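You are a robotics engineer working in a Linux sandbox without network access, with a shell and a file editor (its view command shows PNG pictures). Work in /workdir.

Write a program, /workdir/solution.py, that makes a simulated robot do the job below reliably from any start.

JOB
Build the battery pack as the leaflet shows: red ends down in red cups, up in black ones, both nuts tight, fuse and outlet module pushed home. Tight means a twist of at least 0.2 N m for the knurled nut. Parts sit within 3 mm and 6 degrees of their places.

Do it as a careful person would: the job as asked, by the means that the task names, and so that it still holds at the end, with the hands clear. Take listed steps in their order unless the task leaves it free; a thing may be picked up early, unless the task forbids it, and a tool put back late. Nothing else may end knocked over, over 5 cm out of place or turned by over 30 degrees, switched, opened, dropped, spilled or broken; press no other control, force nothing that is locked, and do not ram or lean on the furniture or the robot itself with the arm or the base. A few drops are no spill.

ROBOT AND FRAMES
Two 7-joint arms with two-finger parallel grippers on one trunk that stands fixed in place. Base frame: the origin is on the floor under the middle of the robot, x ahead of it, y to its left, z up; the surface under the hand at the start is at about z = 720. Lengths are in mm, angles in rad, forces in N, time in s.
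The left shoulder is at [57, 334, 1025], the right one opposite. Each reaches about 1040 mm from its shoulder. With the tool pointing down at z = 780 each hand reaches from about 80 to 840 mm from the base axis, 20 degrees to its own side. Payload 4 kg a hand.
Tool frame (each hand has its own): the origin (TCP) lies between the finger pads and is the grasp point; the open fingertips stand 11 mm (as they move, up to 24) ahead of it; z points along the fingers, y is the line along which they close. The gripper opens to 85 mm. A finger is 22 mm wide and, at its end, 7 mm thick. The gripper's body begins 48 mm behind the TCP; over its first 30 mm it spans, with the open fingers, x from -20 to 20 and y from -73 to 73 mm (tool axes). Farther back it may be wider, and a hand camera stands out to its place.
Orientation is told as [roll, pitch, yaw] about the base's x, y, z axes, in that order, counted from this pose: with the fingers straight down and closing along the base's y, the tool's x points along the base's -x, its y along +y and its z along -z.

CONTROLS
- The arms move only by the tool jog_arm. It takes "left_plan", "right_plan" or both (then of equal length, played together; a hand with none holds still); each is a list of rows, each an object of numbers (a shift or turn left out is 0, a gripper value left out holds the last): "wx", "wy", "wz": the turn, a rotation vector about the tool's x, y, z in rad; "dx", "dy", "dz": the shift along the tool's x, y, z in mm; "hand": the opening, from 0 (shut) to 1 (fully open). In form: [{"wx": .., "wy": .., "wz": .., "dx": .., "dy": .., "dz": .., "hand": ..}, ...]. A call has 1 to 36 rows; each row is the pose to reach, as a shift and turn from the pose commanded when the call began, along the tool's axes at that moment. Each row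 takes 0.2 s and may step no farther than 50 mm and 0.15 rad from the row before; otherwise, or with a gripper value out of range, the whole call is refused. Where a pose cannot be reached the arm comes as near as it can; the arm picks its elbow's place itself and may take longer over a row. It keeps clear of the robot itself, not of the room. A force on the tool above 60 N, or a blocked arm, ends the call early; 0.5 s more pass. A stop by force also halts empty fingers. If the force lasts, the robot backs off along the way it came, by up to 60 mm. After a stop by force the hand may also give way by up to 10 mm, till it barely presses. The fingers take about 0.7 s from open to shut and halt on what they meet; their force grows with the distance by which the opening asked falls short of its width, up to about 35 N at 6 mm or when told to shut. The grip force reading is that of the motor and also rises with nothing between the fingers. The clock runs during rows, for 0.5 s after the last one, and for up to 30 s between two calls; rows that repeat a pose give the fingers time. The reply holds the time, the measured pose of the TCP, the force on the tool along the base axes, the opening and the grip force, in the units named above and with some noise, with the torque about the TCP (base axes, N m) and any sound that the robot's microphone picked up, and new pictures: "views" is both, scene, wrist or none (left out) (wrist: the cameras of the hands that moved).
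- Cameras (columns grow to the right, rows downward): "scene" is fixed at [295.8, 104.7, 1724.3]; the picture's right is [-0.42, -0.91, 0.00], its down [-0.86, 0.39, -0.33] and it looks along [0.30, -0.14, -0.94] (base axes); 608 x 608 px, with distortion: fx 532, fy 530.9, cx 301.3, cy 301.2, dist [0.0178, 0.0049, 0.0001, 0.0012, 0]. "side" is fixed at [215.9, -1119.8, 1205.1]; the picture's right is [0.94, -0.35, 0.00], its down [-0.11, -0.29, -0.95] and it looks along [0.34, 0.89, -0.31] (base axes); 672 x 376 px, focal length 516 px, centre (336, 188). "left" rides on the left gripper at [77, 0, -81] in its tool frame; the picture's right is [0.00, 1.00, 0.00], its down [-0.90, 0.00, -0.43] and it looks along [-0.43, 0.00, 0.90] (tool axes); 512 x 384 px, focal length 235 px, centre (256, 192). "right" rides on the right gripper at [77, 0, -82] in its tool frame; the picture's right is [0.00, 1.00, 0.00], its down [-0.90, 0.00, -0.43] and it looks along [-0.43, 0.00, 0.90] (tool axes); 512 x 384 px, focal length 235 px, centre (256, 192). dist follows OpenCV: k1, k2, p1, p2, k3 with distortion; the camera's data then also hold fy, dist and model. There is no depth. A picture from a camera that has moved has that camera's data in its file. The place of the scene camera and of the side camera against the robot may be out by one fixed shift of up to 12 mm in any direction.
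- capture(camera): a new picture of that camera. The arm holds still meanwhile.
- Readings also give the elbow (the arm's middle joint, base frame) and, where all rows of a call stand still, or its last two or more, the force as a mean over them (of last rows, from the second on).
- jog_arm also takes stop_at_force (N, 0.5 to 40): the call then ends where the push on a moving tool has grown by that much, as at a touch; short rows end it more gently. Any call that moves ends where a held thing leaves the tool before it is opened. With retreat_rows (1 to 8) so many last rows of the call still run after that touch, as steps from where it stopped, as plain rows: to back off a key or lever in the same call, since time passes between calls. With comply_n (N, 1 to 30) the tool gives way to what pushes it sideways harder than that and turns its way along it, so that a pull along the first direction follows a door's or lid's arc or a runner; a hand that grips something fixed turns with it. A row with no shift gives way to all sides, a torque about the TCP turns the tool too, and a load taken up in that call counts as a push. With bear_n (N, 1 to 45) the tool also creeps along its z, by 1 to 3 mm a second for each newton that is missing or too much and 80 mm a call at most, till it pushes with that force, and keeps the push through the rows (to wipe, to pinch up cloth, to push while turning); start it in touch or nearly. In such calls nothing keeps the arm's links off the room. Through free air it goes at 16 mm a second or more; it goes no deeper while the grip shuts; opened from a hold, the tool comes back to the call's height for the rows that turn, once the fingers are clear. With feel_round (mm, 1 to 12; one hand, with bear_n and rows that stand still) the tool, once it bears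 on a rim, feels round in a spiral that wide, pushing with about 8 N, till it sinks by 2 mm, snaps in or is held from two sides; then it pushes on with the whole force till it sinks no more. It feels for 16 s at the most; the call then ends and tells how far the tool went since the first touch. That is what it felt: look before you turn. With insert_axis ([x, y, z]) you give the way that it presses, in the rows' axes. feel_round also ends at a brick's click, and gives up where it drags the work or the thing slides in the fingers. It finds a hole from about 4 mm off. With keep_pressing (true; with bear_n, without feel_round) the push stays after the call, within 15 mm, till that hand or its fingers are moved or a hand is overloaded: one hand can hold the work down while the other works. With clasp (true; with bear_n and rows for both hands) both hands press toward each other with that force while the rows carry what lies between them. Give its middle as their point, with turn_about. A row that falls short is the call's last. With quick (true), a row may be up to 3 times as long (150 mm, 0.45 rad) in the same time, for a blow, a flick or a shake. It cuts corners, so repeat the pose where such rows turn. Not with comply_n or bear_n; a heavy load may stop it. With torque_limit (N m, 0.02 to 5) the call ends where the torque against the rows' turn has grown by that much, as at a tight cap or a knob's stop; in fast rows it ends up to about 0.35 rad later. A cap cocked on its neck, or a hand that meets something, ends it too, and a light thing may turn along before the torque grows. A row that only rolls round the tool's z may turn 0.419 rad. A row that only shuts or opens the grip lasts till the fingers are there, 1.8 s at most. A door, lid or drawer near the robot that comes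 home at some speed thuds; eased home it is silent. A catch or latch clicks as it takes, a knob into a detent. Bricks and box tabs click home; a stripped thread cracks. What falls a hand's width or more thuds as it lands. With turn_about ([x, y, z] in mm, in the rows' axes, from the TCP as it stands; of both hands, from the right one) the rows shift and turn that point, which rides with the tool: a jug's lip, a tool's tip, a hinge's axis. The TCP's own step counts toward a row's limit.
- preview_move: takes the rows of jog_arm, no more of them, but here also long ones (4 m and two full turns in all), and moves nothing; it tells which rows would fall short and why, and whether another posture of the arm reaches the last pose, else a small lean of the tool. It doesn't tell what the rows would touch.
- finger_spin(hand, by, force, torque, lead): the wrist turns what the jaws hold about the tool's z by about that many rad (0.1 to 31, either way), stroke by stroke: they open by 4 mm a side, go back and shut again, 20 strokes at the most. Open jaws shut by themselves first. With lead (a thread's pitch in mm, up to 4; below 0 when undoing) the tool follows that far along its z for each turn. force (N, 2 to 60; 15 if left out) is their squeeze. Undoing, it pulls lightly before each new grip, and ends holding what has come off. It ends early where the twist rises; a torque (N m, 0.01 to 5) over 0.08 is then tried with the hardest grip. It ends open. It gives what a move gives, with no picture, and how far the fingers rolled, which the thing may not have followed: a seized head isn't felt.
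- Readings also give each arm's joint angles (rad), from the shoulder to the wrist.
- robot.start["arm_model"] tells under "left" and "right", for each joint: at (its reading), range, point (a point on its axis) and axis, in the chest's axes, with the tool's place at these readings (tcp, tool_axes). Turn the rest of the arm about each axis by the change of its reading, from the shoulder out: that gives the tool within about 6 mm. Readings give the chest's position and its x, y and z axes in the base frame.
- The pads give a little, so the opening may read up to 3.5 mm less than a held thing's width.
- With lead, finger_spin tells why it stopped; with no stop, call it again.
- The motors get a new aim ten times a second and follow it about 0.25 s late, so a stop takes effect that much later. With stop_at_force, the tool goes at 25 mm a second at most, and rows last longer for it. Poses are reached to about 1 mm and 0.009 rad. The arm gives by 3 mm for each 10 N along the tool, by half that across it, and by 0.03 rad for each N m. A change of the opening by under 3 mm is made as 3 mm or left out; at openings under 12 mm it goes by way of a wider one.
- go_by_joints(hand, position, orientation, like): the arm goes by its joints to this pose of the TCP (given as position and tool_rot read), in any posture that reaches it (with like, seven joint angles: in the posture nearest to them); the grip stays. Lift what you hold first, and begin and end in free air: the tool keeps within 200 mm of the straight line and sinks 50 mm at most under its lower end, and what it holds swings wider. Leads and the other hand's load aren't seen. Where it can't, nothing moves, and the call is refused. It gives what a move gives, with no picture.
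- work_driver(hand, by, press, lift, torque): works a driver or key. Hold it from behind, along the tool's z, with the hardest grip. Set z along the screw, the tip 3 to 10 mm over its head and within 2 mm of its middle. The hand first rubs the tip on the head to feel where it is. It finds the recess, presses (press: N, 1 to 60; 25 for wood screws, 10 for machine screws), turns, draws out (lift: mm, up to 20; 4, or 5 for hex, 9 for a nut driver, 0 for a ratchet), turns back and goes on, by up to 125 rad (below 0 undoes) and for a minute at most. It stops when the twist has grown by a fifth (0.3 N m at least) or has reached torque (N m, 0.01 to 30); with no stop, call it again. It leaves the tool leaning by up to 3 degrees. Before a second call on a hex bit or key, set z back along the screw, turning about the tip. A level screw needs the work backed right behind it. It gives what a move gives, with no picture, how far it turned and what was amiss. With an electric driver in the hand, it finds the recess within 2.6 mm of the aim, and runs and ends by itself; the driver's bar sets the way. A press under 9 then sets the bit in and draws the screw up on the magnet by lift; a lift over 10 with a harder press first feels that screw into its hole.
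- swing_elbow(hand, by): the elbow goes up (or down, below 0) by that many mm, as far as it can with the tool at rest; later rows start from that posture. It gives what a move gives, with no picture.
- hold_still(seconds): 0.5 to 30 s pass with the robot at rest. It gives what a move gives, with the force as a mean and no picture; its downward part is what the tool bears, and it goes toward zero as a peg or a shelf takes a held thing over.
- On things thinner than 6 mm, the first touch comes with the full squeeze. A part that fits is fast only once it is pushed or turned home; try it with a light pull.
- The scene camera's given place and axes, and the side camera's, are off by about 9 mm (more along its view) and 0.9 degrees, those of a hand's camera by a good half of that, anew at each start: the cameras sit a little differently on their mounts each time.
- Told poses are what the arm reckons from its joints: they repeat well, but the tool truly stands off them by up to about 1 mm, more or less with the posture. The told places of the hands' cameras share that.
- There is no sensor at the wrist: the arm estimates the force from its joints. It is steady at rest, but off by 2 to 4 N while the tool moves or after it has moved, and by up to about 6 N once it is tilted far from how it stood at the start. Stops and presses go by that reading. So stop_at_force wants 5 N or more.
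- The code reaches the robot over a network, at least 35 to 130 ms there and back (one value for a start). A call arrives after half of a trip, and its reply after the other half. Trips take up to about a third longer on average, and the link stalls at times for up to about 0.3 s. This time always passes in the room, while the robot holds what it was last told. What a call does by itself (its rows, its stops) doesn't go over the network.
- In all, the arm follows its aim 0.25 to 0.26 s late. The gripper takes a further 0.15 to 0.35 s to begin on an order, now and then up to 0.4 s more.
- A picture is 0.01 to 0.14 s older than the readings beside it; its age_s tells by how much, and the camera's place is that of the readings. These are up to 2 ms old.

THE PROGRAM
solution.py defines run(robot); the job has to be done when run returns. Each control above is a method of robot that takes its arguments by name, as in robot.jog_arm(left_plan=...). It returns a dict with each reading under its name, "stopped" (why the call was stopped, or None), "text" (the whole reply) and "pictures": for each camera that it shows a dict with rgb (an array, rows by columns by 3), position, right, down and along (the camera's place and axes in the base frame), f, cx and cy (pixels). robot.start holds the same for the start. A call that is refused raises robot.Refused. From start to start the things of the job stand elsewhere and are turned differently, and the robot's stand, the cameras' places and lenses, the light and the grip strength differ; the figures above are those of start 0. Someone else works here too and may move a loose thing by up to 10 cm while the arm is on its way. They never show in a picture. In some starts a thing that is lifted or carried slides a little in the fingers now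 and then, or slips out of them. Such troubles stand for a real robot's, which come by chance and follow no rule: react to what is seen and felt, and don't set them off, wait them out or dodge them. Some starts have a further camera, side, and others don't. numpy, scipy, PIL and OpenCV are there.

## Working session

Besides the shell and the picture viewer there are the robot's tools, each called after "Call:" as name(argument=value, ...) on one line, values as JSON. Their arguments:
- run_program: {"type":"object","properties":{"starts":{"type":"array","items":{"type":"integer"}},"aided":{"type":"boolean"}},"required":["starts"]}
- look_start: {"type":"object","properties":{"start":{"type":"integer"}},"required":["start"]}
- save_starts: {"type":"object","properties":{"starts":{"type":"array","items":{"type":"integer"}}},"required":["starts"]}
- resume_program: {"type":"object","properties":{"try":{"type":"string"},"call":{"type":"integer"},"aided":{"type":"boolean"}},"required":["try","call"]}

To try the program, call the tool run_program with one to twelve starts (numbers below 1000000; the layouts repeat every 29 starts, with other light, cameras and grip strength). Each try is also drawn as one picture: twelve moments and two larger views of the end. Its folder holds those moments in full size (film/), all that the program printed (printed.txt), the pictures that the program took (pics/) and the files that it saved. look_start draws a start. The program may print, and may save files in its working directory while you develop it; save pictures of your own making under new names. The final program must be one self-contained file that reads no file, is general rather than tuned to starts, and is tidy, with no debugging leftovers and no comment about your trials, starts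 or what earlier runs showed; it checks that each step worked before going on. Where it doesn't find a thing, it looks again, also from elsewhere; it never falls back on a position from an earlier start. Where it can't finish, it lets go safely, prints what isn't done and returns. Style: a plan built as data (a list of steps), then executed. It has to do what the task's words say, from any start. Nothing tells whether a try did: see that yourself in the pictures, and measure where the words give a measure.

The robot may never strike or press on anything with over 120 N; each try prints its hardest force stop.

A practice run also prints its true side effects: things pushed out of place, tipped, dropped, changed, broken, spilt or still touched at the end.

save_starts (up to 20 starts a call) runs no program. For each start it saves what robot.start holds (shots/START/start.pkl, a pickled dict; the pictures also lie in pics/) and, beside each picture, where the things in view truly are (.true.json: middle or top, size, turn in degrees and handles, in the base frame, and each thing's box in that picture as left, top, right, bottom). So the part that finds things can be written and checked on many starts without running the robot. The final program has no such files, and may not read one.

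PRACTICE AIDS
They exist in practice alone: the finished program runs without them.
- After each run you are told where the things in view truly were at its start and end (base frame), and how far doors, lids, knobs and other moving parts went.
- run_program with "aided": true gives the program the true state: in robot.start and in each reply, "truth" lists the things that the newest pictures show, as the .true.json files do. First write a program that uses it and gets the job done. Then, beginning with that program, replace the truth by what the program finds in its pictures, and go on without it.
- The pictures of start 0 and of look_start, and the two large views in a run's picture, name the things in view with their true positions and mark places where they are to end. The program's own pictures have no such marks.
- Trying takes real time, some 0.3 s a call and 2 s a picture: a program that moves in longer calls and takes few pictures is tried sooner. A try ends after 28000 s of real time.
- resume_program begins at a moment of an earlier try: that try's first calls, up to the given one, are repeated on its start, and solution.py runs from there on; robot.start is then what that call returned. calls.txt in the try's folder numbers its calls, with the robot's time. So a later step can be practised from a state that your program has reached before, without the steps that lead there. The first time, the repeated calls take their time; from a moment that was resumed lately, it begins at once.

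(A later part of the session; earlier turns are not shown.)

```bash
cd /workdir; cat src/20_shapes.py
```

```text
# ---------------------------------------------------------------------------
# Shapes. Each has its origin under its middle, and lies as it does in the
# finished pack, whose long axis is y.
# ---------------------------------------------------------------------------

COLOURS = (None, "mat", "wood", "blue", "red", "green", "yellow", "orange", "copper",
           "white", "ivory", "grey", "metal", "knurl", "black")
TABLE_HEIGHT = 720.0
MAT_THICKNESS = 12.0


def bore(x, y, z, radius, colour):
    """The rim of a round hole, or of a spot, in a level face of the given colour."""
    return carried(shift(x, y), circle(radius, z) * np.repeat([1, 1, -1], 3)), colour


def slot(x, y, z, length, width, colour):
    """The rim of an oblong hole in a level face of the given colour."""
    corners = [np.array([i * length / 2, j * width / 2, 0]) for i, j in ((1, 1), (-1, 1), (-1, -1), (1, -1))]
    rows = [line(corners[i - 1], corners[i], corners[i - 1] + corners[i]) for i in range(4)]
    return carried(shift(x, y, z), np.vstack(rows)), colour


UPRIGHT, UPSIDE_DOWN, ON_SIDE, ON_END = np.eye(4), turn(Y, 180), turn(Y, 90), turn(X, 90)
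ROUND = 0


class Shape:
    """Solids, the bulkiest first, and face marks, with the samples by which the cameras know them.

    `rests` are the ways it can lie; `fold` is how often it repeats in a turn about its z (ROUND: always);
    `reversible`: it may be turned end over end; `handle` tells by which solid it is held, if not by all.
    """

    def __init__(self, name, solids, marks=(), rests=(UPRIGHT,), fold=2, step=3.0, reversible=False, handle=None):
        self.name, self.solids, self.rests, self.fold = name, solids, rests, fold
        self.body, self.handle = Solids(solids), Solids(solids if handle is None else [solids[handle]])
        self.low, self.high = self.body.bounds()
        self.middle, self.radius = (self.low + self.high) / 2, norm(self.high - self.low) / 2
        self.twins = np.array([about(self.middle, way) @ turn(Z, yaw) for way in (UPRIGHT, UPSIDE_DOWN)[:1 + reversible]
                               for yaw in np.arange(0, 360, 15 if fold == ROUND else 360 / fold)])
        self.edges = [(rows, s.colour) for s in solids for rows in solid_edges(s)] + list(marks)
        skins = [solid_skin(s, step) for s in solids]
        skin = np.vstack(skins)
        colour = np.concatenate([np.full(len(rows), COLOURS.index(s.colour)) for rows, s in zip(skins, solids)])
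        bare = self.body.distance(skin[:, :3] + 0.3 * skin[:, 3:]) > 0.1
        self.skin, self.skin_colour = skin[bare & (colour > 0)], colour[bare & (colour > 0)]
        self.main_colour = np.bincount(self.skin_colour).argmax()
        self.probes = np.random.default_rng(0).permutation(len(self.skin))[:64]
        self.hull = np.vstack([solid_hull(s, step) for s in solids])

    def outline(self, eye):
        """Edge samples as seen from an eye: their rows, their colours and the edge that each lies on."""
        edges = self.edges + [(rows, s.colour) for s in self.solids if s.round for rows in solid_flanks(s, eye)]
        counts = [len(rows) for rows, _ in edges]
        colours = np.repeat([COLOURS.index(colour) for _, colour in edges], counts)
        return np.vstack([rows for rows, _ in edges]), colours, np.repeat(np.arange(len(edges)), counts)

    def resting(self, rest, x, y, yaw, floor):
        """Its pose when it lies in that way on a level floor, with its middle over x, y."""
        turned = turn(Z, yaw) @ rest @ pose(-self.middle)
        return shift(x, y, floor - apply(turned, self.hull)[:, 2].min()) @ turned

    def yaws(self, rest, step):
        """The turns about the vertical that differ when it lies in that way."""
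        if abs(rest[2, 2]) < 0.5:
            return spaced(0, 360, step)
        return np.zeros(1) if self.fold == ROUND else spaced(0, 360 / self.fold, step)


RINGS = [(x, y) for x in (40, 115) for y in (180, 235, 290, 345)]
MAT = Shape(
    "mat",
    [box(0, 0, 340, 800, 0, 12, "mat"), cylinder(-110, -170, 8, 12, 31, "white")]
    + [cylinder(x, y, 14.4, 12, 24.5, "white") for x, y in RINGS]
    + [cylinder(-75, y, 2.8, 12, 26) for y in (285, 345)],
    [bore(x, y, 24.5, 9.8, "white") for x, y in RINGS],
    fold=1, step=8,
)
LEAFLET_FOOT = Shape("leaflet", [box(0, 0, 8, 420, 0, 1, "white")], step=6)
CUPS = [(x, y, colour) for y, colour in ((40.5, "black"), (13.5, "red"), (-13.5, "black"), (-40.5, "red"))
        for x in (18, -18)]
RODS = (78, -78)
BOARD_TOP, ROD_TOP = 90.0, 104.5
BASE = Shape(
    "base",
    [box(0, 0, 80, 190, 0, 9.7, "grey")]
    + [cylinder(x, y, 12.5, 9.7, 22.5, colour) for x, y, colour in CUPS]
    + [cylinder(0, y, 3, 9.7, ROD_TOP) for y in RODS],
    [bore(x, y, 22.2, 9.5, colour) for x, y, colour in CUPS],
    fold=1, step=5,
)
CELL = Shape(
    "cell",
    [cylinder(0, 0, 8.9, 0.3, 52.4, "green"), cylinder(0, 0, 9, 52.4, 64.2, "red"),
     cylinder(0, 0, 4, 64.2, 65), cylinder(0, 0, 7.6, 0, 0.3)],
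    rests=(UPRIGHT, UPSIDE_DOWN, ON_SIDE), fold=ROUND,
)
SLEEVE = Shape(
    "sleeve", [cylinder(0, 0, 8, 0, 55, "metal")], [bore(0, 0, z, 4, "metal") for z in (0, 55)],
    rests=(UPRIGHT, ON_SIDE), fold=ROUND, reversible=True,
)
PINS = ((4.5, 40.5), (-4.5, 40.5), (0, 13.5), (0, -13.5), (4.5, -40.5), (-4.5, -40.5))
HOLDER = Shape(
    "holder",
    [box(0, 0, 59, 180, 0, 10, "yellow")] + [cylinder(0, y, 9, 10, 20, "yellow") for y in RODS]
    + [cylinder(x, y, 1.5, 10, 24) for x, y in PINS],
    [bore(x, y, 10, 9.8, "yellow") for x, y, _ in CUPS] + [bore(0, y, 20, 3.4, "yellow") for y in RODS],
    step=5, handle=0,
)
RED_LINK, BLACK_LINK, BLUE_LINK = (
    Shape(
        colour + " link",
        [box(0, 0, 56, width, 0.3, 10, colour)] + [box(x, 0, 18, width - 3, 0, 0.3, "copper") for x in (-18, 18)],
        [bore(side * x, side * y, z, 2.2, colour) for side in (-1, 1) for z in (0.3, 10)],
        rests=(UPRIGHT, UPSIDE_DOWN, ON_END), step=2 + width / 24, handle=0,
    )
    for colour, width, x, y in (("red", 24, 4.5, 0), ("black", 24, 4.5, 0), ("blue", 51, 0, 13.5))
)
FUSE_SOCKET, OUTLET_SOCKET = (0, 27, 24), (0, -18, 18)
BOARD = Shape(
    "board",
    [box(0, 0, 57, 180, 0, 5.3, "green"), box(0, 27, 24, 26, 5.3, 24, "black"), box(0, -18, 36, 44, 5.3, 17.8, "black")],
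    [bore(0, y, 5.3, 3.4, "green") for y in RODS],
    fold=1, step=5, handle=2,
)
NUT = Shape(
    "nut", [cylinder(0, 0, 13, 3, 15, "knurl"), cylinder(0, 0, 7, 0, 3)],
    [bore(0, 0, z, 3, "metal") for z in (0, 15)],
    rests=(UPRIGHT, UPSIDE_DOWN, ON_SIDE), fold=ROUND, step=2, handle=0,
)
FUSE = Shape(
    "fuse", [box(0, 0, 15.2, 21.2, 0, 14, "orange"), cylinder(0, 0, 2.5, -16.5, 0, "metal")],
    rests=(ON_SIDE, ON_END, UPSIDE_DOWN), step=2, handle=0,
)
OUTLET = Shape(
    "outlet",
    [box(0, 0, 29.5, 35.7, 0, 19.7, "ivory")] + [cylinder(x, y, 1.2, -9.7, 0) for x in (-8, 8) for y in (-10, 10)],
    [slot(x, 0, 19.7, 5, 12, "ivory") for x in (-4.5, 4.5)],
    rests=(UPRIGHT, UPSIDE_DOWN, ON_SIDE, ON_END), handle=0,
)


def fingertip(opening):
    """How far the fingertips stand ahead of the TCP."""
    return np.sqrt(57.5 ** 2 - (opening / 2 - 5.7) ** 2) - 33.1


def pads(opening):
    tip = fingertip(opening)
    return [box(0, side * (opening / 2 + 3.75), 22, 7.5, tip - 37.5, tip, "black") for side in (-1, 1)]


def pad_outlines(opening):
    """The pads as the hand's own camera sees them: their bevels leave only these edges sharp."""
    shape, tip = Shape("pads", pads(opening), step=10), fingertip(opening)
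    shape.body, shape.edges = Solids([]), []
    for side in (-1, 1):
        for a, b, inward, step, colour in (
            ((-10.25, 0, -32), (-10.25, 0, -3), (1, 1, 0), 1, "black"),
            ((-8, 0, -0.25), (7, 0, -0.25), (0, 1, -1), 1, "black"),
            ((11, 0.5, -2.8), (11, 6.5, -2.8), (-1, 0, -1), 0.4, "black"),
            ((11, 1.8, -34), (11, 1.8, -5), -Y, 2, None),
            ((11, 7, -34), (11, 7, -4), -Y, 2, None),
        ):
            rows = carried(shift(0, opening / 2, tip), line(a, b, inward, step))
            shape.edges.append((rows * np.tile([1, side, 1], 3), colour))
    return shape


def gripper(opening):
    """The solids of a hand, in its tool frame."""
    tip, half = fingertip(opening), opening / 2
    backs = [(18, 5, 13, 5, 22), (20, 5, 19, 22, 36), (28, 1, 32, 36, 58)]
    fingers = [box(0, side * (half + (inner + outer) / 2), wide, outer - inner, tip - last, tip - first)
               for wide, inner, outer, first, last in backs for side in (-1, 1)]
    return pads(opening) + fingers + [
        *(box(0, side * (half + 15), 40, 30, tip - 70, tip - 46) for side in (-1, 1)),
        box(0, 0, 40, 124 + opening / 4, -95, min(tip - 58, -55)),
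        cylinder(0, 0, 40, -200, -72),
        cylinder(0, 0, 48, -355, -200),
        box(-42, 0, 26, 42, -132, -82),
        box(83, 0, 40, 34, -118, -80),
        box(62, 0, 50, 90, -178, -112),
    ]
```

```bash
cd /workdir; cat src/30_vision.py
```

```text
# ---------------------------------------------------------------------------
# Vision. Shapes are laid over the pictures of the hand cameras and moved
# until their edges and colours agree with them.
# ---------------------------------------------------------------------------

MAT_COLOUR = np.array([0.43, 0.58, 0.69], np.float32)
FAR = 1500.0


def sample(image, pixels, method=cv2.INTER_LINEAR):
    """Image values at an array of (column, row) pairs; 0 outside the image."""
    flat = np.asarray(pixels, np.float32).reshape(-1, 2)
    padded = np.full((-(-max(len(flat), 1) // 1024) * 1024, 2), -9, np.float32)
    padded[:len(flat)] = flat
    values = cv2.remap(image, padded.reshape(-1, 1024, 2), None, method)
    return values.reshape((-1,) + image.shape[2:])[:len(flat)].reshape(pixels.shape[:-1] + image.shape[2:])


def colour_gain(rgb, usual):
    """The factors that give the mat its standard colour in a picture; the usual ones where it shows too little of it."""
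    image = rgb[::3, ::3].astype(np.float32) / 255
    hue, saturation, value = cv2.split(cv2.cvtColor(image, cv2.COLOR_RGB2HSV))
    mat = (hue > 188) & (hue < 222) & (saturation > 0.2) & (value > 0.25)
    if mat.mean() < 0.06:
        return usual
    red, green, blue = np.median(image[mat], axis=0)
    return MAT_COLOUR / np.array([red, green, blue if blue < 0.98 else max(blue, 1.19 * green)], np.float32)


def colour_maps(image, gain):
    """For each of COLOURS, how well each pixel of a balanced picture agrees with it, from 0 to 255."""
    hue, saturation, value = cv2.split(cv2.cvtColor(cv2.GaussianBlur(image, (0, 0), 0.5), cv2.COLOR_RGB2HSV))
    overexposed = ramp(value / gain[0], 0.8, 0.9)

    def tint(middle, width, soft, pale, rich):
        off = np.abs((hue - middle + 180) % 360 - 180)
        return ramp(off, width + soft, width) * ramp(saturation, pale, rich) * ramp(value, 0.06, 0.12)

    plain = ramp(saturation, 0.30, 0.20)
    ripple = cv2.GaussianBlur(np.abs(value - cv2.GaussianBlur(value, (0, 0), 1.5)), (0, 0), 2)
    grey, tan = plain * ramp(value, 0.1, 0.2), tint(42, 14, 8, 0.1, 0.2) * ramp(saturation, 0.56, 0.42)
    maps = {
        None: np.full_like(hue, 0.6),
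        "mat": tint(205, 9, 7, 0.17, 0.27),
        "wood": tint(32, 10, 8, 0.2, 0.3) * ramp(saturation, 0.66, 0.58),
        "blue": tint(230, 15, 4, 0.15, 0.25),
        "red": tint(358, 11, 6, 0.15, 0.3),
        "green": tint(128, 30, 20, 0.15, 0.3),
        "yellow": np.maximum(tint(50, 8, 6, 0.3, 0.42), tint(58, 7, 5, 0.14, 0.24)),
        "orange": np.maximum(tint(21, 7, 5, 0.48, 0.6), 0.9 * overexposed * tint(24, 9, 3, 0.33, 0.43)),
        "copper": np.maximum(tint(30, 14, 8, 0.15, 0.25), 0.7 * plain * ramp(value, 0.6, 0.8)),
        "white": plain * ramp(value, 0.3, 0.45),
        "ivory": np.maximum(plain * ramp(value, 0.2, 0.4), 0.7 * tan * ramp(value, 0.7, 0.55)),
        "grey": grey,
        "metal": np.maximum(grey, 0.4 * tan),
        "knurl": np.maximum(np.maximum(grey, 0.6 * tan), ramp(ripple, 0.025, 0.05)),
        "black": ramp(saturation * value, 0.12, 0.07) * ramp(value, 0.62, 0.48),
    }
    return np.vstack([np.uint8(255 * maps[colour] + 0.5) for colour in COLOURS])


class Thing:
    """Something with a pose that pictures can correct: a part, a camera on its mount, the error of a view."""

    def __init__(self, shape=None, place=None):
        self.shape, self.pose = shape, np.eye(4) if place is None else place
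        self.askew, self.gripped, self.seat, self.evidence = False, None, None, 0.0

    @property
    def middle(self):
        return apply(self.pose, self.shape.middle)

    @property
    def solids(self):
        return moved(self.pose, self.shape.solids)


class Mount(Thing):
    """A hand camera: its pose in the tool frame, and the factors that balance its colours."""

    def __init__(self, place):
        super().__init__(None, place)
        self.gain = np.ones(3, np.float32)


class View:
    """One picture of a hand camera, with the pose of the tool and the opening at that moment."""

    def __init__(self, picture, mount, tool, opening):
        self.mount, self.tool, self.opening, self.error = mount, tool, opening, Thing()
        self.focal, self.centre = picture["f"], np.array([picture["cx"], picture["cy"]]) - 0.5
        mount.gain = colour_gain(picture["rgb"], mount.gain)
        image = picture["rgb"].astype(np.float32) / 255 * mount.gain
        self.size = np.array(image.shape[1::-1])
        self.colours = colour_maps(image, mount.gain)
        smooth = cv2.GaussianBlur(image, (0, 0), 0.6)
        across, down = (cv2.Scharr(smooth, cv2.CV_32F, *order, scale=1 / 32) for order in ((1, 0), (0, 1)))
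        self.tensor = np.dstack([np.einsum("ijk,ijk->ij", a, b)
                                 for a, b in ((across, across), (across, down), (down, down))])
        self.faint = max(0.025, 3 * float(np.sqrt(np.median(self.tensor[::4, ::4, 0]))))
        self.cover_hand()

    @property
    def hand(self):
        """Where the tool truly was."""
        return self.tool @ self.error.pose

    @property
    def frame(self):
        return self.hand @ self.mount.pose

    def pixels(self, local):
        return local[..., :2] / np.maximum(local[..., 2:], 5) * self.focal + self.centre

    def project(self, points):
        return self.pixels(apply(inv(self.frame), points))

    def cover_hand(self, load=()):
        """Marks the pixels that the hand's own fingers, the solids of its load and the picture's border leave free."""
        self.free = 1 - self.stencil(moved(self.hand, gripper(self.opening)[:11] + list(load)), 2)
        self.free[:4] = self.free[-4:] = self.free[:, :4] = self.free[:, -4:] = 0

    def stencil(self, solids, grow):
        """The pixels that some solids cover, grown by so many."""
        covered = np.zeros(self.size[::-1], np.uint8)
        for solid in solids:
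            local = apply(inv(self.frame), solid_hull(solid, 40))
            if (local[:, 2] > 10).any():
                pixels = self.pixels(local[local[:, 2] > 10]).round().astype(np.int32)
                cv2.fillConvexPoly(covered, cv2.convexHull(pixels), 1)
        return cv2.dilate(covered, np.ones((2 * grow + 1,) * 2, np.uint8))

    def backdrop(self, solids):
        """For each pixel: how deep the view is free of some known solids, and how well they account for its colour."""
        depth, explained = np.float32(FAR) * self.free, np.zeros(self.free.shape, np.float32)
        for solid in solids:
            row, column = np.nonzero(self.stencil([solid], 2) & self.free)
            ends = apply(self.frame, FAR * np.c_[(np.c_[column, row] - self.centre) / self.focal, np.ones(len(row))])
            met = FAR * (1 - Solids([solid]).cover(ends, self.frame[:3, 3], 0.3))
            row, column, met = (values[met < depth[row, column]] for values in (row, column, met))
            depth[row, column] = met
            explained[row, column] = self.colours[COLOURS.index(solid.colour) * self.size[1] + row, column] / 255 if solid.colour else 1
        return depth, cv2.dilate(explained, np.ones((3, 3), np.uint8))

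    def shows(self, pixels):
        return sample(self.free, pixels, cv2.INTER_NEAREST) > 0

    def colour(self, pixels, colours):
        """How well the pixels agree with the colours; these are indices that broadcast against them."""
        lookup = np.clip(pixels, 0, self.size - 1)
        lookup[..., 1] += colours * self.size[1]
        return sample(self.colours, lookup) / np.float32(255)

    def contrast(self, pixels, normals, method=cv2.INTER_LINEAR):
        """The strength of the edges that cross the given normals at the pixels."""
        xx, xy, yy = np.moveaxis(sample(self.tensor, pixels, method), -1, 0)
        a, b = normals[:, :1], normals[:, 1:]
        return np.maximum(a * a * xx + 2 * a * b * xy + b * b * yy, 0) / np.sqrt(np.maximum(xx + yy, 1e-6))


class Trace:
    """What one view should show of one thing: its visible edge samples and surface samples."""

    def __init__(self, view, thing, others=None, carried_along=False, most=450):
        self.view, self.thing, self.carried_along = view, thing, carried_along
        shape, place = thing.shape, self.place()
        eye = apply(inv(place), view.frame[:3, 3])

        def visible(points):
            world = apply(place, points)
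            seen = view.shows(view.project(world)) if shape.name != "pads" else np.ones(len(points), bool)
            seen[seen] = ~shape.body.hides(points[seen], eye, -0.12)
            if others is not None:
                seen[seen] = ~others.hides(world[seen], view.frame[:3, 3], -0.12)
            return np.flatnonzero(seen)

        rows, colours, edges = shape.outline(eye)
        keep = visible(rows[:, :3])
        keep = keep[np.linspace(0, len(keep) - 1, min(len(keep), most)).astype(int)]
        self.rows, self.row_colour, self.edge = rows[keep], colours[keep], edges[keep]
        facing = (unit(eye - shape.skin[:, :3]) * shape.skin[:, 3:]).sum(1)
        front = np.flatnonzero(facing > 0.2)
        keep = front[visible(shape.skin[front, :3])]
        self.share = facing[keep].sum() / max(facing[front].sum(), 1e-6)
        keep = keep[np.linspace(0, len(keep) - 1, min(len(keep), most // 3)).astype(int)]
        self.skin, self.skin_colour = shape.skin[keep, :3], shape.skin_colour[keep]
        self.facing = facing[keep] / (np.bincount(self.skin_colour)[self.skin_colour] + 15)
        self.scale = view.focal / norm(eye - shape.middle)
        self.weight = self.share * min(self.scale, 1.5) ** 2

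    def place(self):
        """The thing's pose in the base frame. One that the hand carries along has its pose in the tool frame."""
        return self.view.hand @ self.thing.pose if self.carried_along else self.thing.pose

    def laid(self):
        """The edge samples in the camera's frame, their pixels, and their normals there, which point inward."""
        rows = carried(inv(self.view.frame) @ self.place(), self.rows)
        pixels = self.view.pixels(rows[:, :3])
        along, inward = (self.view.pixels(rows[:, :3] + 0.1 * rows[:, i:i + 3]) - pixels for i in (3, 6))
        normals = unit(along[:, ::-1] * [1, -1])
        return rows[:, :3], pixels, normals * np.where((normals * inward).sum(1) < 0, -1, 1)[:, None]

    def support(self, pixels, normals, contrast):
        """How much the picture speaks for the edges at the pixels (samples by trials)."""
        inside = self.view.colour(pixels + 1.4 * normals[:, None], self.row_colour[:, None])
        return contrast / (contrast + 2 * self.view.faint) * (0.25 + 0.75 * inside)

    def rate(self, motions):
        """A score for each of some motions of the thing, given as 4 x 4 matrices in the base frame."""
        normals, scores = self.laid()[2], []
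        for into in batches(inv(self.view.frame) @ motions @ self.place(), 250):
            edge, skin = (self.view.pixels(np.einsum("mij,nj->nmi", into[:, :3, :3], points, optimize=True) + into[:, :3, 3])
                          for points in (self.rows[:, :3], self.skin))
            edges = self.support(edge, normals, self.view.contrast(edge, normals)).sum(0) / max(len(self.rows), 1)
            colours = self.facing @ self.view.colour(skin, self.skin_colour[:, None])
            scores.append(edges + 0.5 * colours / max(self.facing.sum(), 1e-6))
        return np.concatenate(scores)

    def match(self, reach):
        """For each sample: its point, the gradient of its distance from the picture's edge, that distance, a weight."""
        local, pixels, normals = self.laid()
        steps = np.arange(-reach - 1, reach + 1.1, 0.5)
        across = pixels[:, None] + steps[:, None] * normals[:, None]
        contrast = self.view.contrast(across, normals, cv2.INTER_CUBIC)
        inner = contrast[:, 2:-2]
        peaks = (inner >= contrast[:, 1:-3]) & (inner > contrast[:, 3:-1])
        support = peaks * self.support(across[:, 2:-2], normals, inner)
        best = (support * np.exp(-0.7 * (steps[2:-2] / reach) ** 2)).argmax(1)
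        each = np.arange(len(best))
        before, top, after = (contrast[each, best + i] for i in (0, 2, 4))
        found = steps[best + 2] + np.clip(0.5 * (before - after) / np.minimum(before - 2 * top + after, -1e-6), -1, 1)
        depth = local[:, 2:]
        gradient = np.c_[normals, -(normals * local[:, :2] / depth).sum(1)] * self.view.focal / depth
        points, directions = np.hsplit(carried(self.view.frame, np.c_[local, gradient]), 2)
        return points, directions, -found, support[each, best] ** 2

    def agreement(self):
        """The shares of the edges and of the colours that the picture bears out."""
        _, _, distance, weight = self.match(1.5)
        edges = (ramp(weight, 0.01, 0.12) * np.exp(-0.5 * (distance / 0.9) ** 2)).sum() / max(len(weight), 1)
        colours = self.view.colour(self.view.project(apply(self.place(), self.skin)), self.skin_colour)
        return np.array([edges, self.facing @ colours / max(self.facing.sum(), 1e-6)])


class Freedom:
    """Lets a fit move some things as one: `spread` is how far they may be off (mm, degrees) in the axes of `frame`.

    `off` is the motion by which they have been moved already.
    """

    def __init__(self, things, frame, spread, off=np.eye(4)):
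        self.things, self.frame = things, frame
        self.spread = np.array(spread, float) * np.repeat([1, np.pi / 180], 3) + 1e-9
        self.state = untwist(off) / self.spread

    def step(self, by):
        self.state = self.state + by
        for thing in self.things:
            thing.pose = self.frame @ twist(by * self.spread) @ inv(self.frame) @ thing.pose

    def lever(self, trace):
        """The frame (in the base frame) in which it moves the trace's samples against the picture, and the sense."""
        view = trace.view
        if trace.thing in self.things:
            return (view.hand @ self.frame if trace.carried_along else self.frame), 1
        if view.mount in self.things or (view.error in self.things and not trace.carried_along):
            return view.tool @ self.frame, -1
        return None


def adjust(traces, freedoms, reaches):
    """Moves what is free until the traces' edges lie on those of the pictures, seeking ever nearer by."""
    size = 6 * len(freedoms)
    for reach in reaches:
        terms = []
        for trace in traces:
            points, directions, distance, weight = trace.match(reach)
            columns, slopes = [], []
            for i, freedom in enumerate(freedoms):
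                lever = freedom.lever(trace)
                if lever is not None:
                    point, direction = np.hsplit(carried(inv(lever[0]), np.c_[points, directions]), 2)
                    slopes.append(lever[1] * np.c_[direction, np.cross(point, direction)] * freedom.spread)
                    columns += range(6 * i, 6 * i + 6)
            if columns:
                terms.append((columns, np.hstack(slopes), distance, weight))
        state, step = np.concatenate([freedom.state for freedom in freedoms]), np.zeros(size)
        for tolerance in (reach / 2, reach / 3, reach / 4):
            matrix, vector = np.eye(size), state.copy()
            for columns, slope, distance, weight in terms:
                trust = 2 * weight / (1 + ((distance + slope @ step[columns]) / tolerance) ** 2)
                matrix[np.ix_(columns, columns)] += slope.T @ (slope * trust[:, None])
                vector[columns] += slope.T @ (trust * distance)
            step = -np.linalg.solve(matrix, vector)
        for freedom, by in zip(freedoms, step.reshape(-1, 6)):
            freedom.step(by)


def motions(frame, *spans):
    """Motions for every combination of shifts (mm) and turns (degrees) in the axes of a frame."""
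    rows = grid(*spans)
    local = np.tile(np.eye(4), (len(rows), 1, 1))
    local[:, :3, :3], local[:, :3, 3] = Rotation.from_rotvec(rows[:, 3:], degrees=True).as_matrix(), rows[:, :3]
    return frame @ local @ inv(frame)


def either_way(far, step):
    return np.arange(-int(far / step), int(far / step) + 1) * float(step)


def agreement(traces):
    """Edge and colour agreement over some traces, the nearer and fuller ones counting more."""
    weights = np.array([trace.weight for trace in traces])
    return weights @ np.array([trace.agreement() for trace in traces]).reshape(-1, 2) / max(weights.sum(), 1e-6)
```

```bash
cd /workdir; cat src/50_arms.py
```

```text
# ---------------------------------------------------------------------------
# The arms, and moving them.
# ---------------------------------------------------------------------------

DOWN = turn(Y, 180)
FULL_OPENING = 85.0
REACH = 729.0
ROW_SHIFT, ROW_TURN = 65.0, 13.0
# The arm does not see the room, and tilting the hand drives the elbow outward: it is raised again after each leg.
LEG_TILT, MOST_SPLAY, LEFTMOST_WRIST = 30.0, 60.0, 550.0
CRUISE = TABLE_HEIGHT + MAT_THICKNESS + CELL.high[2] + 14
HAND_BALLS = np.array([[0, 0, 5, 30], [0, 0, -50, 70], [0, 0, -120, 60], [80, 0, -120, 50], [0, 0, -210, 55], [0, 0, -300, 55]])


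class Trouble(Exception):
    """A move or a check went wrong; the step may be tried again."""


def facing(heading, tilt):
    """A tool that leans from straight down toward a heading, with its camera on that side."""
    return turn(Z, heading) @ turn(Y, -tilt) @ DOWN @ turn(Z, 180)


def camera_pose(picture):
    axes = np.c_[picture["right"], picture["down"], picture["along"]]
    return pose(picture["position"], Rotation.from_matrix(axes).as_matrix())


def signed_angle(a, b, axis):
    return np.arctan2((np.cross(a, b) * axis).sum(-1), (a * b).sum(-1))


class Arm:
    """One arm: its build, its readings, the pose that it was last told, and what it holds."""

    def __init__(self, name, start):
        self.name, self.side = name, 1 if name == "left" else -1
        self.error, self.load, self.width, self.checks = np.eye(4), None, None, 0
        self.read(start)
        self.aim = self.told
        self.told_mount = inv(self.told) @ camera_pose(start["pictures"][name])
        self.mount = Mount(self.told_mount)
        model, straight, points = start["arm_model"][name], np.eye(4), []
        for at, point, axis in zip(model["at"], model["point"], model["axis"]):
            points.append(apply(straight, point))
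            straight = straight @ about(point, turn(axis, -np.degrees(at)))
        chest = pose(start["chest position"], np.transpose(start["chest axes"]))
        self.shoulder = apply(chest, np.r_[points[0][:2], points[1][2]])
        self.upper, self.fore, self.hand = np.diff([p[2] for p in points[1::2] + [apply(straight, model["tcp"])]])

    def read(self, reply):
        axes = Rotation.from_euler("xyz", reply[self.name + "_tool_rot"]).as_matrix()
        self.told = pose(reply[self.name + "_position"], axes) @ DOWN
        self.opening, self.elbow = reply[self.name + "_opening"], np.array(reply[self.name + "_elbow"])
        self.joints = np.array(reply[self.name + "_joint angles"])

    @property
    def tool(self):
        """Where the tool truly stands, going by the last look."""
        return self.told @ self.error

    @property
    def target(self):
        """Where the tool is truly held to."""
        return self.aim @ self.error

    @property
    def splay(self):
        """How far the elbow stands outward from over the line between shoulder and wrist."""
        return self.side * unit(np.cross(Z, self.spans(self.told))) @ (self.elbow - self.shoulder)

    def spans(self, tools):
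        """From the shoulder to the wrist, for some tool poses."""
        return tools[..., :3, 3] - self.hand * tools[..., :3, 2] - self.shoulder

    def posture(self, tools):
        """With the elbow up: the wrist's distance, its bend, and the turns of the joints before and after the bend."""
        span = self.spans(tools)
        distance, out = norm(span, axis=-1), unit(span)
        along = (self.upper ** 2 - self.fore ** 2 + distance[..., None] ** 2) / (2 * distance[..., None])
        hinge = unit(np.cross(Z, out))
        forearm = unit(span - along * out - np.sqrt(np.maximum(self.upper ** 2 - along ** 2, 0)) * np.cross(out, hinge))
        pointing = tools[..., :3, 2]
        bend = unit(np.cross(forearm, pointing))
        bend *= np.where((bend * hinge).sum(-1, keepdims=True) < -0.5, -1, 1)
        return (distance, signed_angle(forearm, pointing, bend),
                signed_angle(hinge, bend, forearm), signed_angle(-bend, tools[..., :3, 1], pointing))

    def joint_angles(self, tool):
        """The joint angles for a tool pose, with the elbow up."""
        (x, y, z), (distance, bend, before, after) = self.spans(tool), self.posture(tool)
        at_shoulder, at_wrist = (np.arccos(np.clip((a * a + distance ** 2 - b * b) / (2 * a * distance), -1, 1))
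                                 for a, b in ((self.upper, self.fore), (self.fore, self.upper)))
        return np.array([-self.side * np.arctan2(y, x), np.arccos(z / distance) - at_shoulder, 0,
                         at_shoulder + at_wrist, self.side * before, bend, self.side * after]).tolist()

    def strain(self, tools, reserve=0):
        """What it costs to take each tool pose: infinite where the arm cannot, or not with some mm in reserve."""
        distance, bend, _, roll = self.posture(tools)
        distance, bend, roll = distance + reserve, np.abs(bend) + reserve / 200, np.abs(roll) + reserve / 200
        cost = 0.6 * ramp(distance, 695, REACH) ** 2 + 0.1 * roll + 1.5 * ramp(roll, 1.9, 2.7) + 2 * ramp(bend, 1.7, 2.0)
        wrist = (self.spans(tools) + self.shoulder)[..., 1]
        possible = (distance < REACH) & (distance > 320) & (roll < 2.75) & (bend < 2.0) & (wrist < LEFTMOST_WRIST)
        return np.where(possible, cost + 2.5 * ramp(-self.side * wrist, 0, 250), np.inf)

    def within_reach(self, tool):
        """The tool pose, leant about its TCP as far as the arm needs it."""
        inward = self.shoulder - tool[:3, 3]
        most = (inward @ inward + self.hand ** 2 - REACH ** 2) / (2 * norm(inward) * self.hand)
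        lean = angle(-tool[:3, 2], inward) - np.degrees(np.arccos(np.clip(most, -1, 1)))
        return about(tool[:3, 3], turn(np.cross(-tool[:3, 2], inward), max(lean, 0))) @ tool

    def windings(self, goal):
        """The extra turns with which the tool can roll to a pose, the one that suits the last joint first."""
        def last_joint(extra):
            _, _, before, after = self.posture(between(self.target, goal, np.linspace(0, 1, 25), extra))
            total = np.unwrap(before + after)
            return abs(self.side * (self.joints[4] + self.joints[6]) + total[-1] - total[0] - before[-1])

        return sorted((0, 1, -1), key=last_joint)[:2]

    def bulk(self, opening):
        """Points on the hand and its load, in the tool frame."""
        load = [apply(self.load.pose, self.load.shape.hull[::3])] if self.load else []
        return np.vstack([*hand_points(2 * round(opening / 2)), *load])

    def looking_at(self, point, distance, attitude):
        """The pose of a tool in that attitude whose camera looks at a point from that distance."""
        return self.within_reach(pose(point - apply(attitude @ self.told_mount, distance * Z)) @ attitude)

    @property
    def rest(self):
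        return shift(450, self.side * 470, 980) @ facing(-self.side * 20, 0)


def stretch(A, B, most_shift, most_turn=6.0, extra=0):
    """Row poses from A to B."""
    fine = between(A, B, np.linspace(0, 1, 5), extra)
    distance, degrees = np.sum([gap(a, b) for a, b in zip(fine, fine[1:])], 0)
    count = max(1, int(np.ceil(max(distance / most_shift, degrees / most_turn))))
    return list(between(A, B, np.arange(1, count + 1) / count, extra))


def nearest_approach(paths):
    """How near two hands come on paths of equal length."""
    a, b = (np.array([apply(tool, HAND_BALLS[:, :3]) for tool in path]) for path in paths)
    return (norm(a[:, :, None] - b[:, None], axis=-1) - HAND_BALLS[:, 3] - HAND_BALLS[:, 3:]).min()


class Body:
    """Both arms, and all calls to the robot."""

    def __init__(self, robot):
        self.robot, self.arms = robot, [Arm(name, robot.start) for name in ("left", "right")]

    @property
    def holder(self):
        return next((arm for arm in self.arms if arm.load), None)

    def other(self, arm):
        return self.arms[arm is self.arms[0]]

    def call(self, control, **arguments):
        try:
            reply = getattr(self.robot, control)(**arguments)
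        except self.robot.Refused as refusal:
            raise Trouble(f"{control} was refused: {refusal}") from None
        if "left_position" in reply:
            for arm in self.arms:
                arm.read(reply)
        return reply

    def work(self, arm, control, **arguments):
        """Calls a control that moves an arm to a pose of its own choosing."""
        reply = self.call(control, hand=arm.name, **arguments)
        arm.aim = arm.told
        return reply

    @staticmethod
    def rows(arm, path, openings=()):
        rows, before = [], np.zeros(3)
        for tool, opening in itertools.zip_longest(path, openings):
            move = untwist(inv(arm.aim) @ tool @ inv(arm.error))
            move[3:] = before = min((move[3:], move[3:] - 2 * np.pi * unit(move[3:])), key=lambda w: norm(w - before))
            rows.append(dict(zip(("dx", "dy", "dz", "wx", "wy", "wz"), move.tolist())))
            if opening is not None:
                rows[-1]["hand"] = float(np.clip(opening / FULL_OPENING, 0, 1))
        return rows

    def play(self, paths, openings=None, **options):
        """Moves the arms through row poses. With options, the caller expects a touch; else a stop is trouble."""
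        free, openings = not set(options) - {"quick"}, openings or {}
        while True:
            plans = {arm: self.rows(arm, path, openings.get(arm, ())) for arm, path in paths.items()}
            turned = np.max([[norm([row["wx"], row["wy"], row["wz"]]) for row in plan] for plan in plans.values()], 0)
            tilted = np.max([[angle(arm.target[:3, 2], tool[:3, 2]) for tool in path] for arm, path in paths.items()], 0)
            count = int(min([36, len(turned), *np.flatnonzero((turned > 3.6) | (tilted > LEG_TILT)).clip(1)]))
            reply = self.call("jog_arm", **{arm.name + "_plan": plan[:count] for arm, plan in plans.items()}, **options)
            for arm, path in paths.items():
                wanted = path[count - 1] @ inv(arm.error)
                astray = reply["stopped"] or "bear_n" in options or free and max(gap(wanted, arm.told)) > 3
                arm.aim = arm.told if astray else between(wanted, arm.told, [0.4 * free])[0]
            for arm in self.arms:
                if arm.load and arm.opening < arm.width - 5.5:
                    arm.load = None
                    raise Trouble("the part slipped out of the fingers")
            if free and reply["stopped"]:
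                raise Trouble(reply["stopped"])
            for arm in paths:
                if "quick" in options and arm.splay > MOST_SPLAY:
                    self.work(arm, "swing_elbow", by=300)
            if reply["stopped"] or count == len(turned):
                return reply
            paths = {arm: path[count:] for arm, path in paths.items()}
            openings = {arm: values[count:] for arm, values in openings.items()}

    def glide(self, arm, goal, step=30.0, **options):
        """A short, straight move."""
        return self.play({arm: stretch(arm.target, goal, step)}, **options)

    def rise(self, arm, *heights):
        self.play({arm: [arm.within_reach(shift(z=height) @ arm.target) for height in heights]})

    def grip(self, arm, opening):
        self.call("jog_arm", **{arm.name + "_plan": [{"hand": float(np.clip(opening / FULL_OPENING, 0, 1))}]})

    def look(self, arm):
        picture = self.call("capture", camera=arm.name)["pictures"][arm.name]
        return View(picture, arm.mount, arm.told, arm.opening)

    @staticmethod
    def course(arm, goal, opening, relief, extra):
        """Row poses and openings that take a hand up, over all that is in the way, and down to a pose."""
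        start, last_opening = arm.target, arm.opening if opening is None else opening
        over = between(start, goal, np.linspace(0, 1, 31), extra)
        rises = relief.excess(over, arm.bulk(max(last_opening, arm.opening)), 16) + 16
        if norm(goal[:2, 3] - start[:2, 3]) > 25:
            rises = np.maximum(rises, CRUISE - (arm.bulk(last_opening) @ over[:, 2, :3].T).min(0) - over[:, 2, 3])
        level = (over[:, 2, 3] + rises)[rises > 0].max(initial=0)
        first, last = (shift(z=max(level - tool[2, 3], 0)) @ tool for tool in (start, goal))
        up = stretch(start, first, 40) if first[2, 3] > start[2, 3] else []
        if up and gap(start, up[0])[0] > 15:
            up.insert(0, shift(z=8) @ start)
        down = stretch(last, goal, 40) if last[2, 3] > goal[2, 3] else []
        path = up + stretch(first, last, ROW_SHIFT, ROW_TURN, extra) + down
        openings = [None] * len(up) + [opening] * (len(path) - len(up))
        return [arm.within_reach(tool) for tool in path], openings

    def travel(self, goals, relief):
        """Takes hands to poses in free air; `goals` has a pose and an opening for each. An idle hand makes way."""
        goals = {arm: (goal, None if arm.load else opening) for arm, (goal, opening) in goals.items()}
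        arm, other = next(iter(goals)), self.other(next(iter(goals)))
        if other not in goals:
            path = between(arm.target, goals[arm][0], np.linspace(0, 1, 9))
            if nearest_approach([path, [other.target] * 9]) < 130 and gap(other.target, other.rest)[0] > 10:
                goals[other] = other.rest, None
        for extras in itertools.product(*(each.windings(goal) for each, (goal, _) in goals.items())):
            courses = {each: self.course(each, *goals[each], relief, extra) for each, extra in zip(goals, extras)}
            paths, openings = self.timed(courses)
            thinned = {each: path[::-1][::1 + len(path) // 37][::-1] for each, path in paths.items()}
            preview = self.call("preview_move", **{each.name + "_plan": self.rows(each, thinned[each]) for each in paths})
            if "fall short" not in preview["text"]:
                self.play(paths, openings, quick=True)
                break
        else:
            for each in reversed(goals):
                self.detour(each, *goals[each], relief)
        for each, (goal, opening) in goals.items():
            if max(gap(each.tool, each.within_reach(goal))) > 6:
                raise Trouble(f"the {each.name} hand did not get there")
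            if opening is not None and abs(each.opening - opening) > 3:
                self.grip(each, opening)

    @staticmethod
    def timed(courses):
        """Paths and openings of equal length, in which one hand waits for as long as the other is in its way."""
        options = []
        for lead in either_way(max(len(path) for path, _ in courses.values()) + 1, 2) if len(courses) > 1 else [0]:
            waits = dict(zip(courses, (int(max(lead, 0)), int(max(-lead, 0)))))
            length = max(waits[arm] + len(path) for arm, (path, _) in courses.items())
            paths = {arm: ([arm.target] * waits[arm] + path + path[-1:] * length)[:length] for arm, (path, _) in courses.items()}
            openings = {arm: ([None] * waits[arm] + values + [None] * length)[:length] for arm, (_, values) in courses.items()}
            options.append((min(nearest_approach(paths.values()), 40) - abs(lead) if len(paths) > 1 else 0, paths, openings))
        return max(options, key=lambda option: option[0])[1:]

    def detour(self, arm, goal, opening, relief):
        """Goes to a pose by the joints, well above everything, where rows cannot get there."""
        level = max(relief.excess(tool[None], arm.bulk(FULL_OPENING), 120)[0] + tool[2, 3] for tool in (arm.target, goal))
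        first, last = (arm.within_reach(shift(z=np.clip(level + 70 - tool[2, 3], 0, 170)) @ tool) for tool in (arm.target, goal))
        self.play({arm: [arm.within_reach(tool) for tool in stretch(arm.target, shift(z=first[2, 3] - arm.target[2, 3]) @ arm.target, 30)]})
        self.work(arm, "go_by_joints", position=last[:3, 3].tolist(), like=arm.joint_angles(last),
                  orientation=Rotation.from_matrix((last @ DOWN)[:3, :3]).as_euler("xyz").tolist())
        if opening is not None:
            self.grip(arm, opening)
        self.glide(arm, arm.within_reach(goal))
```

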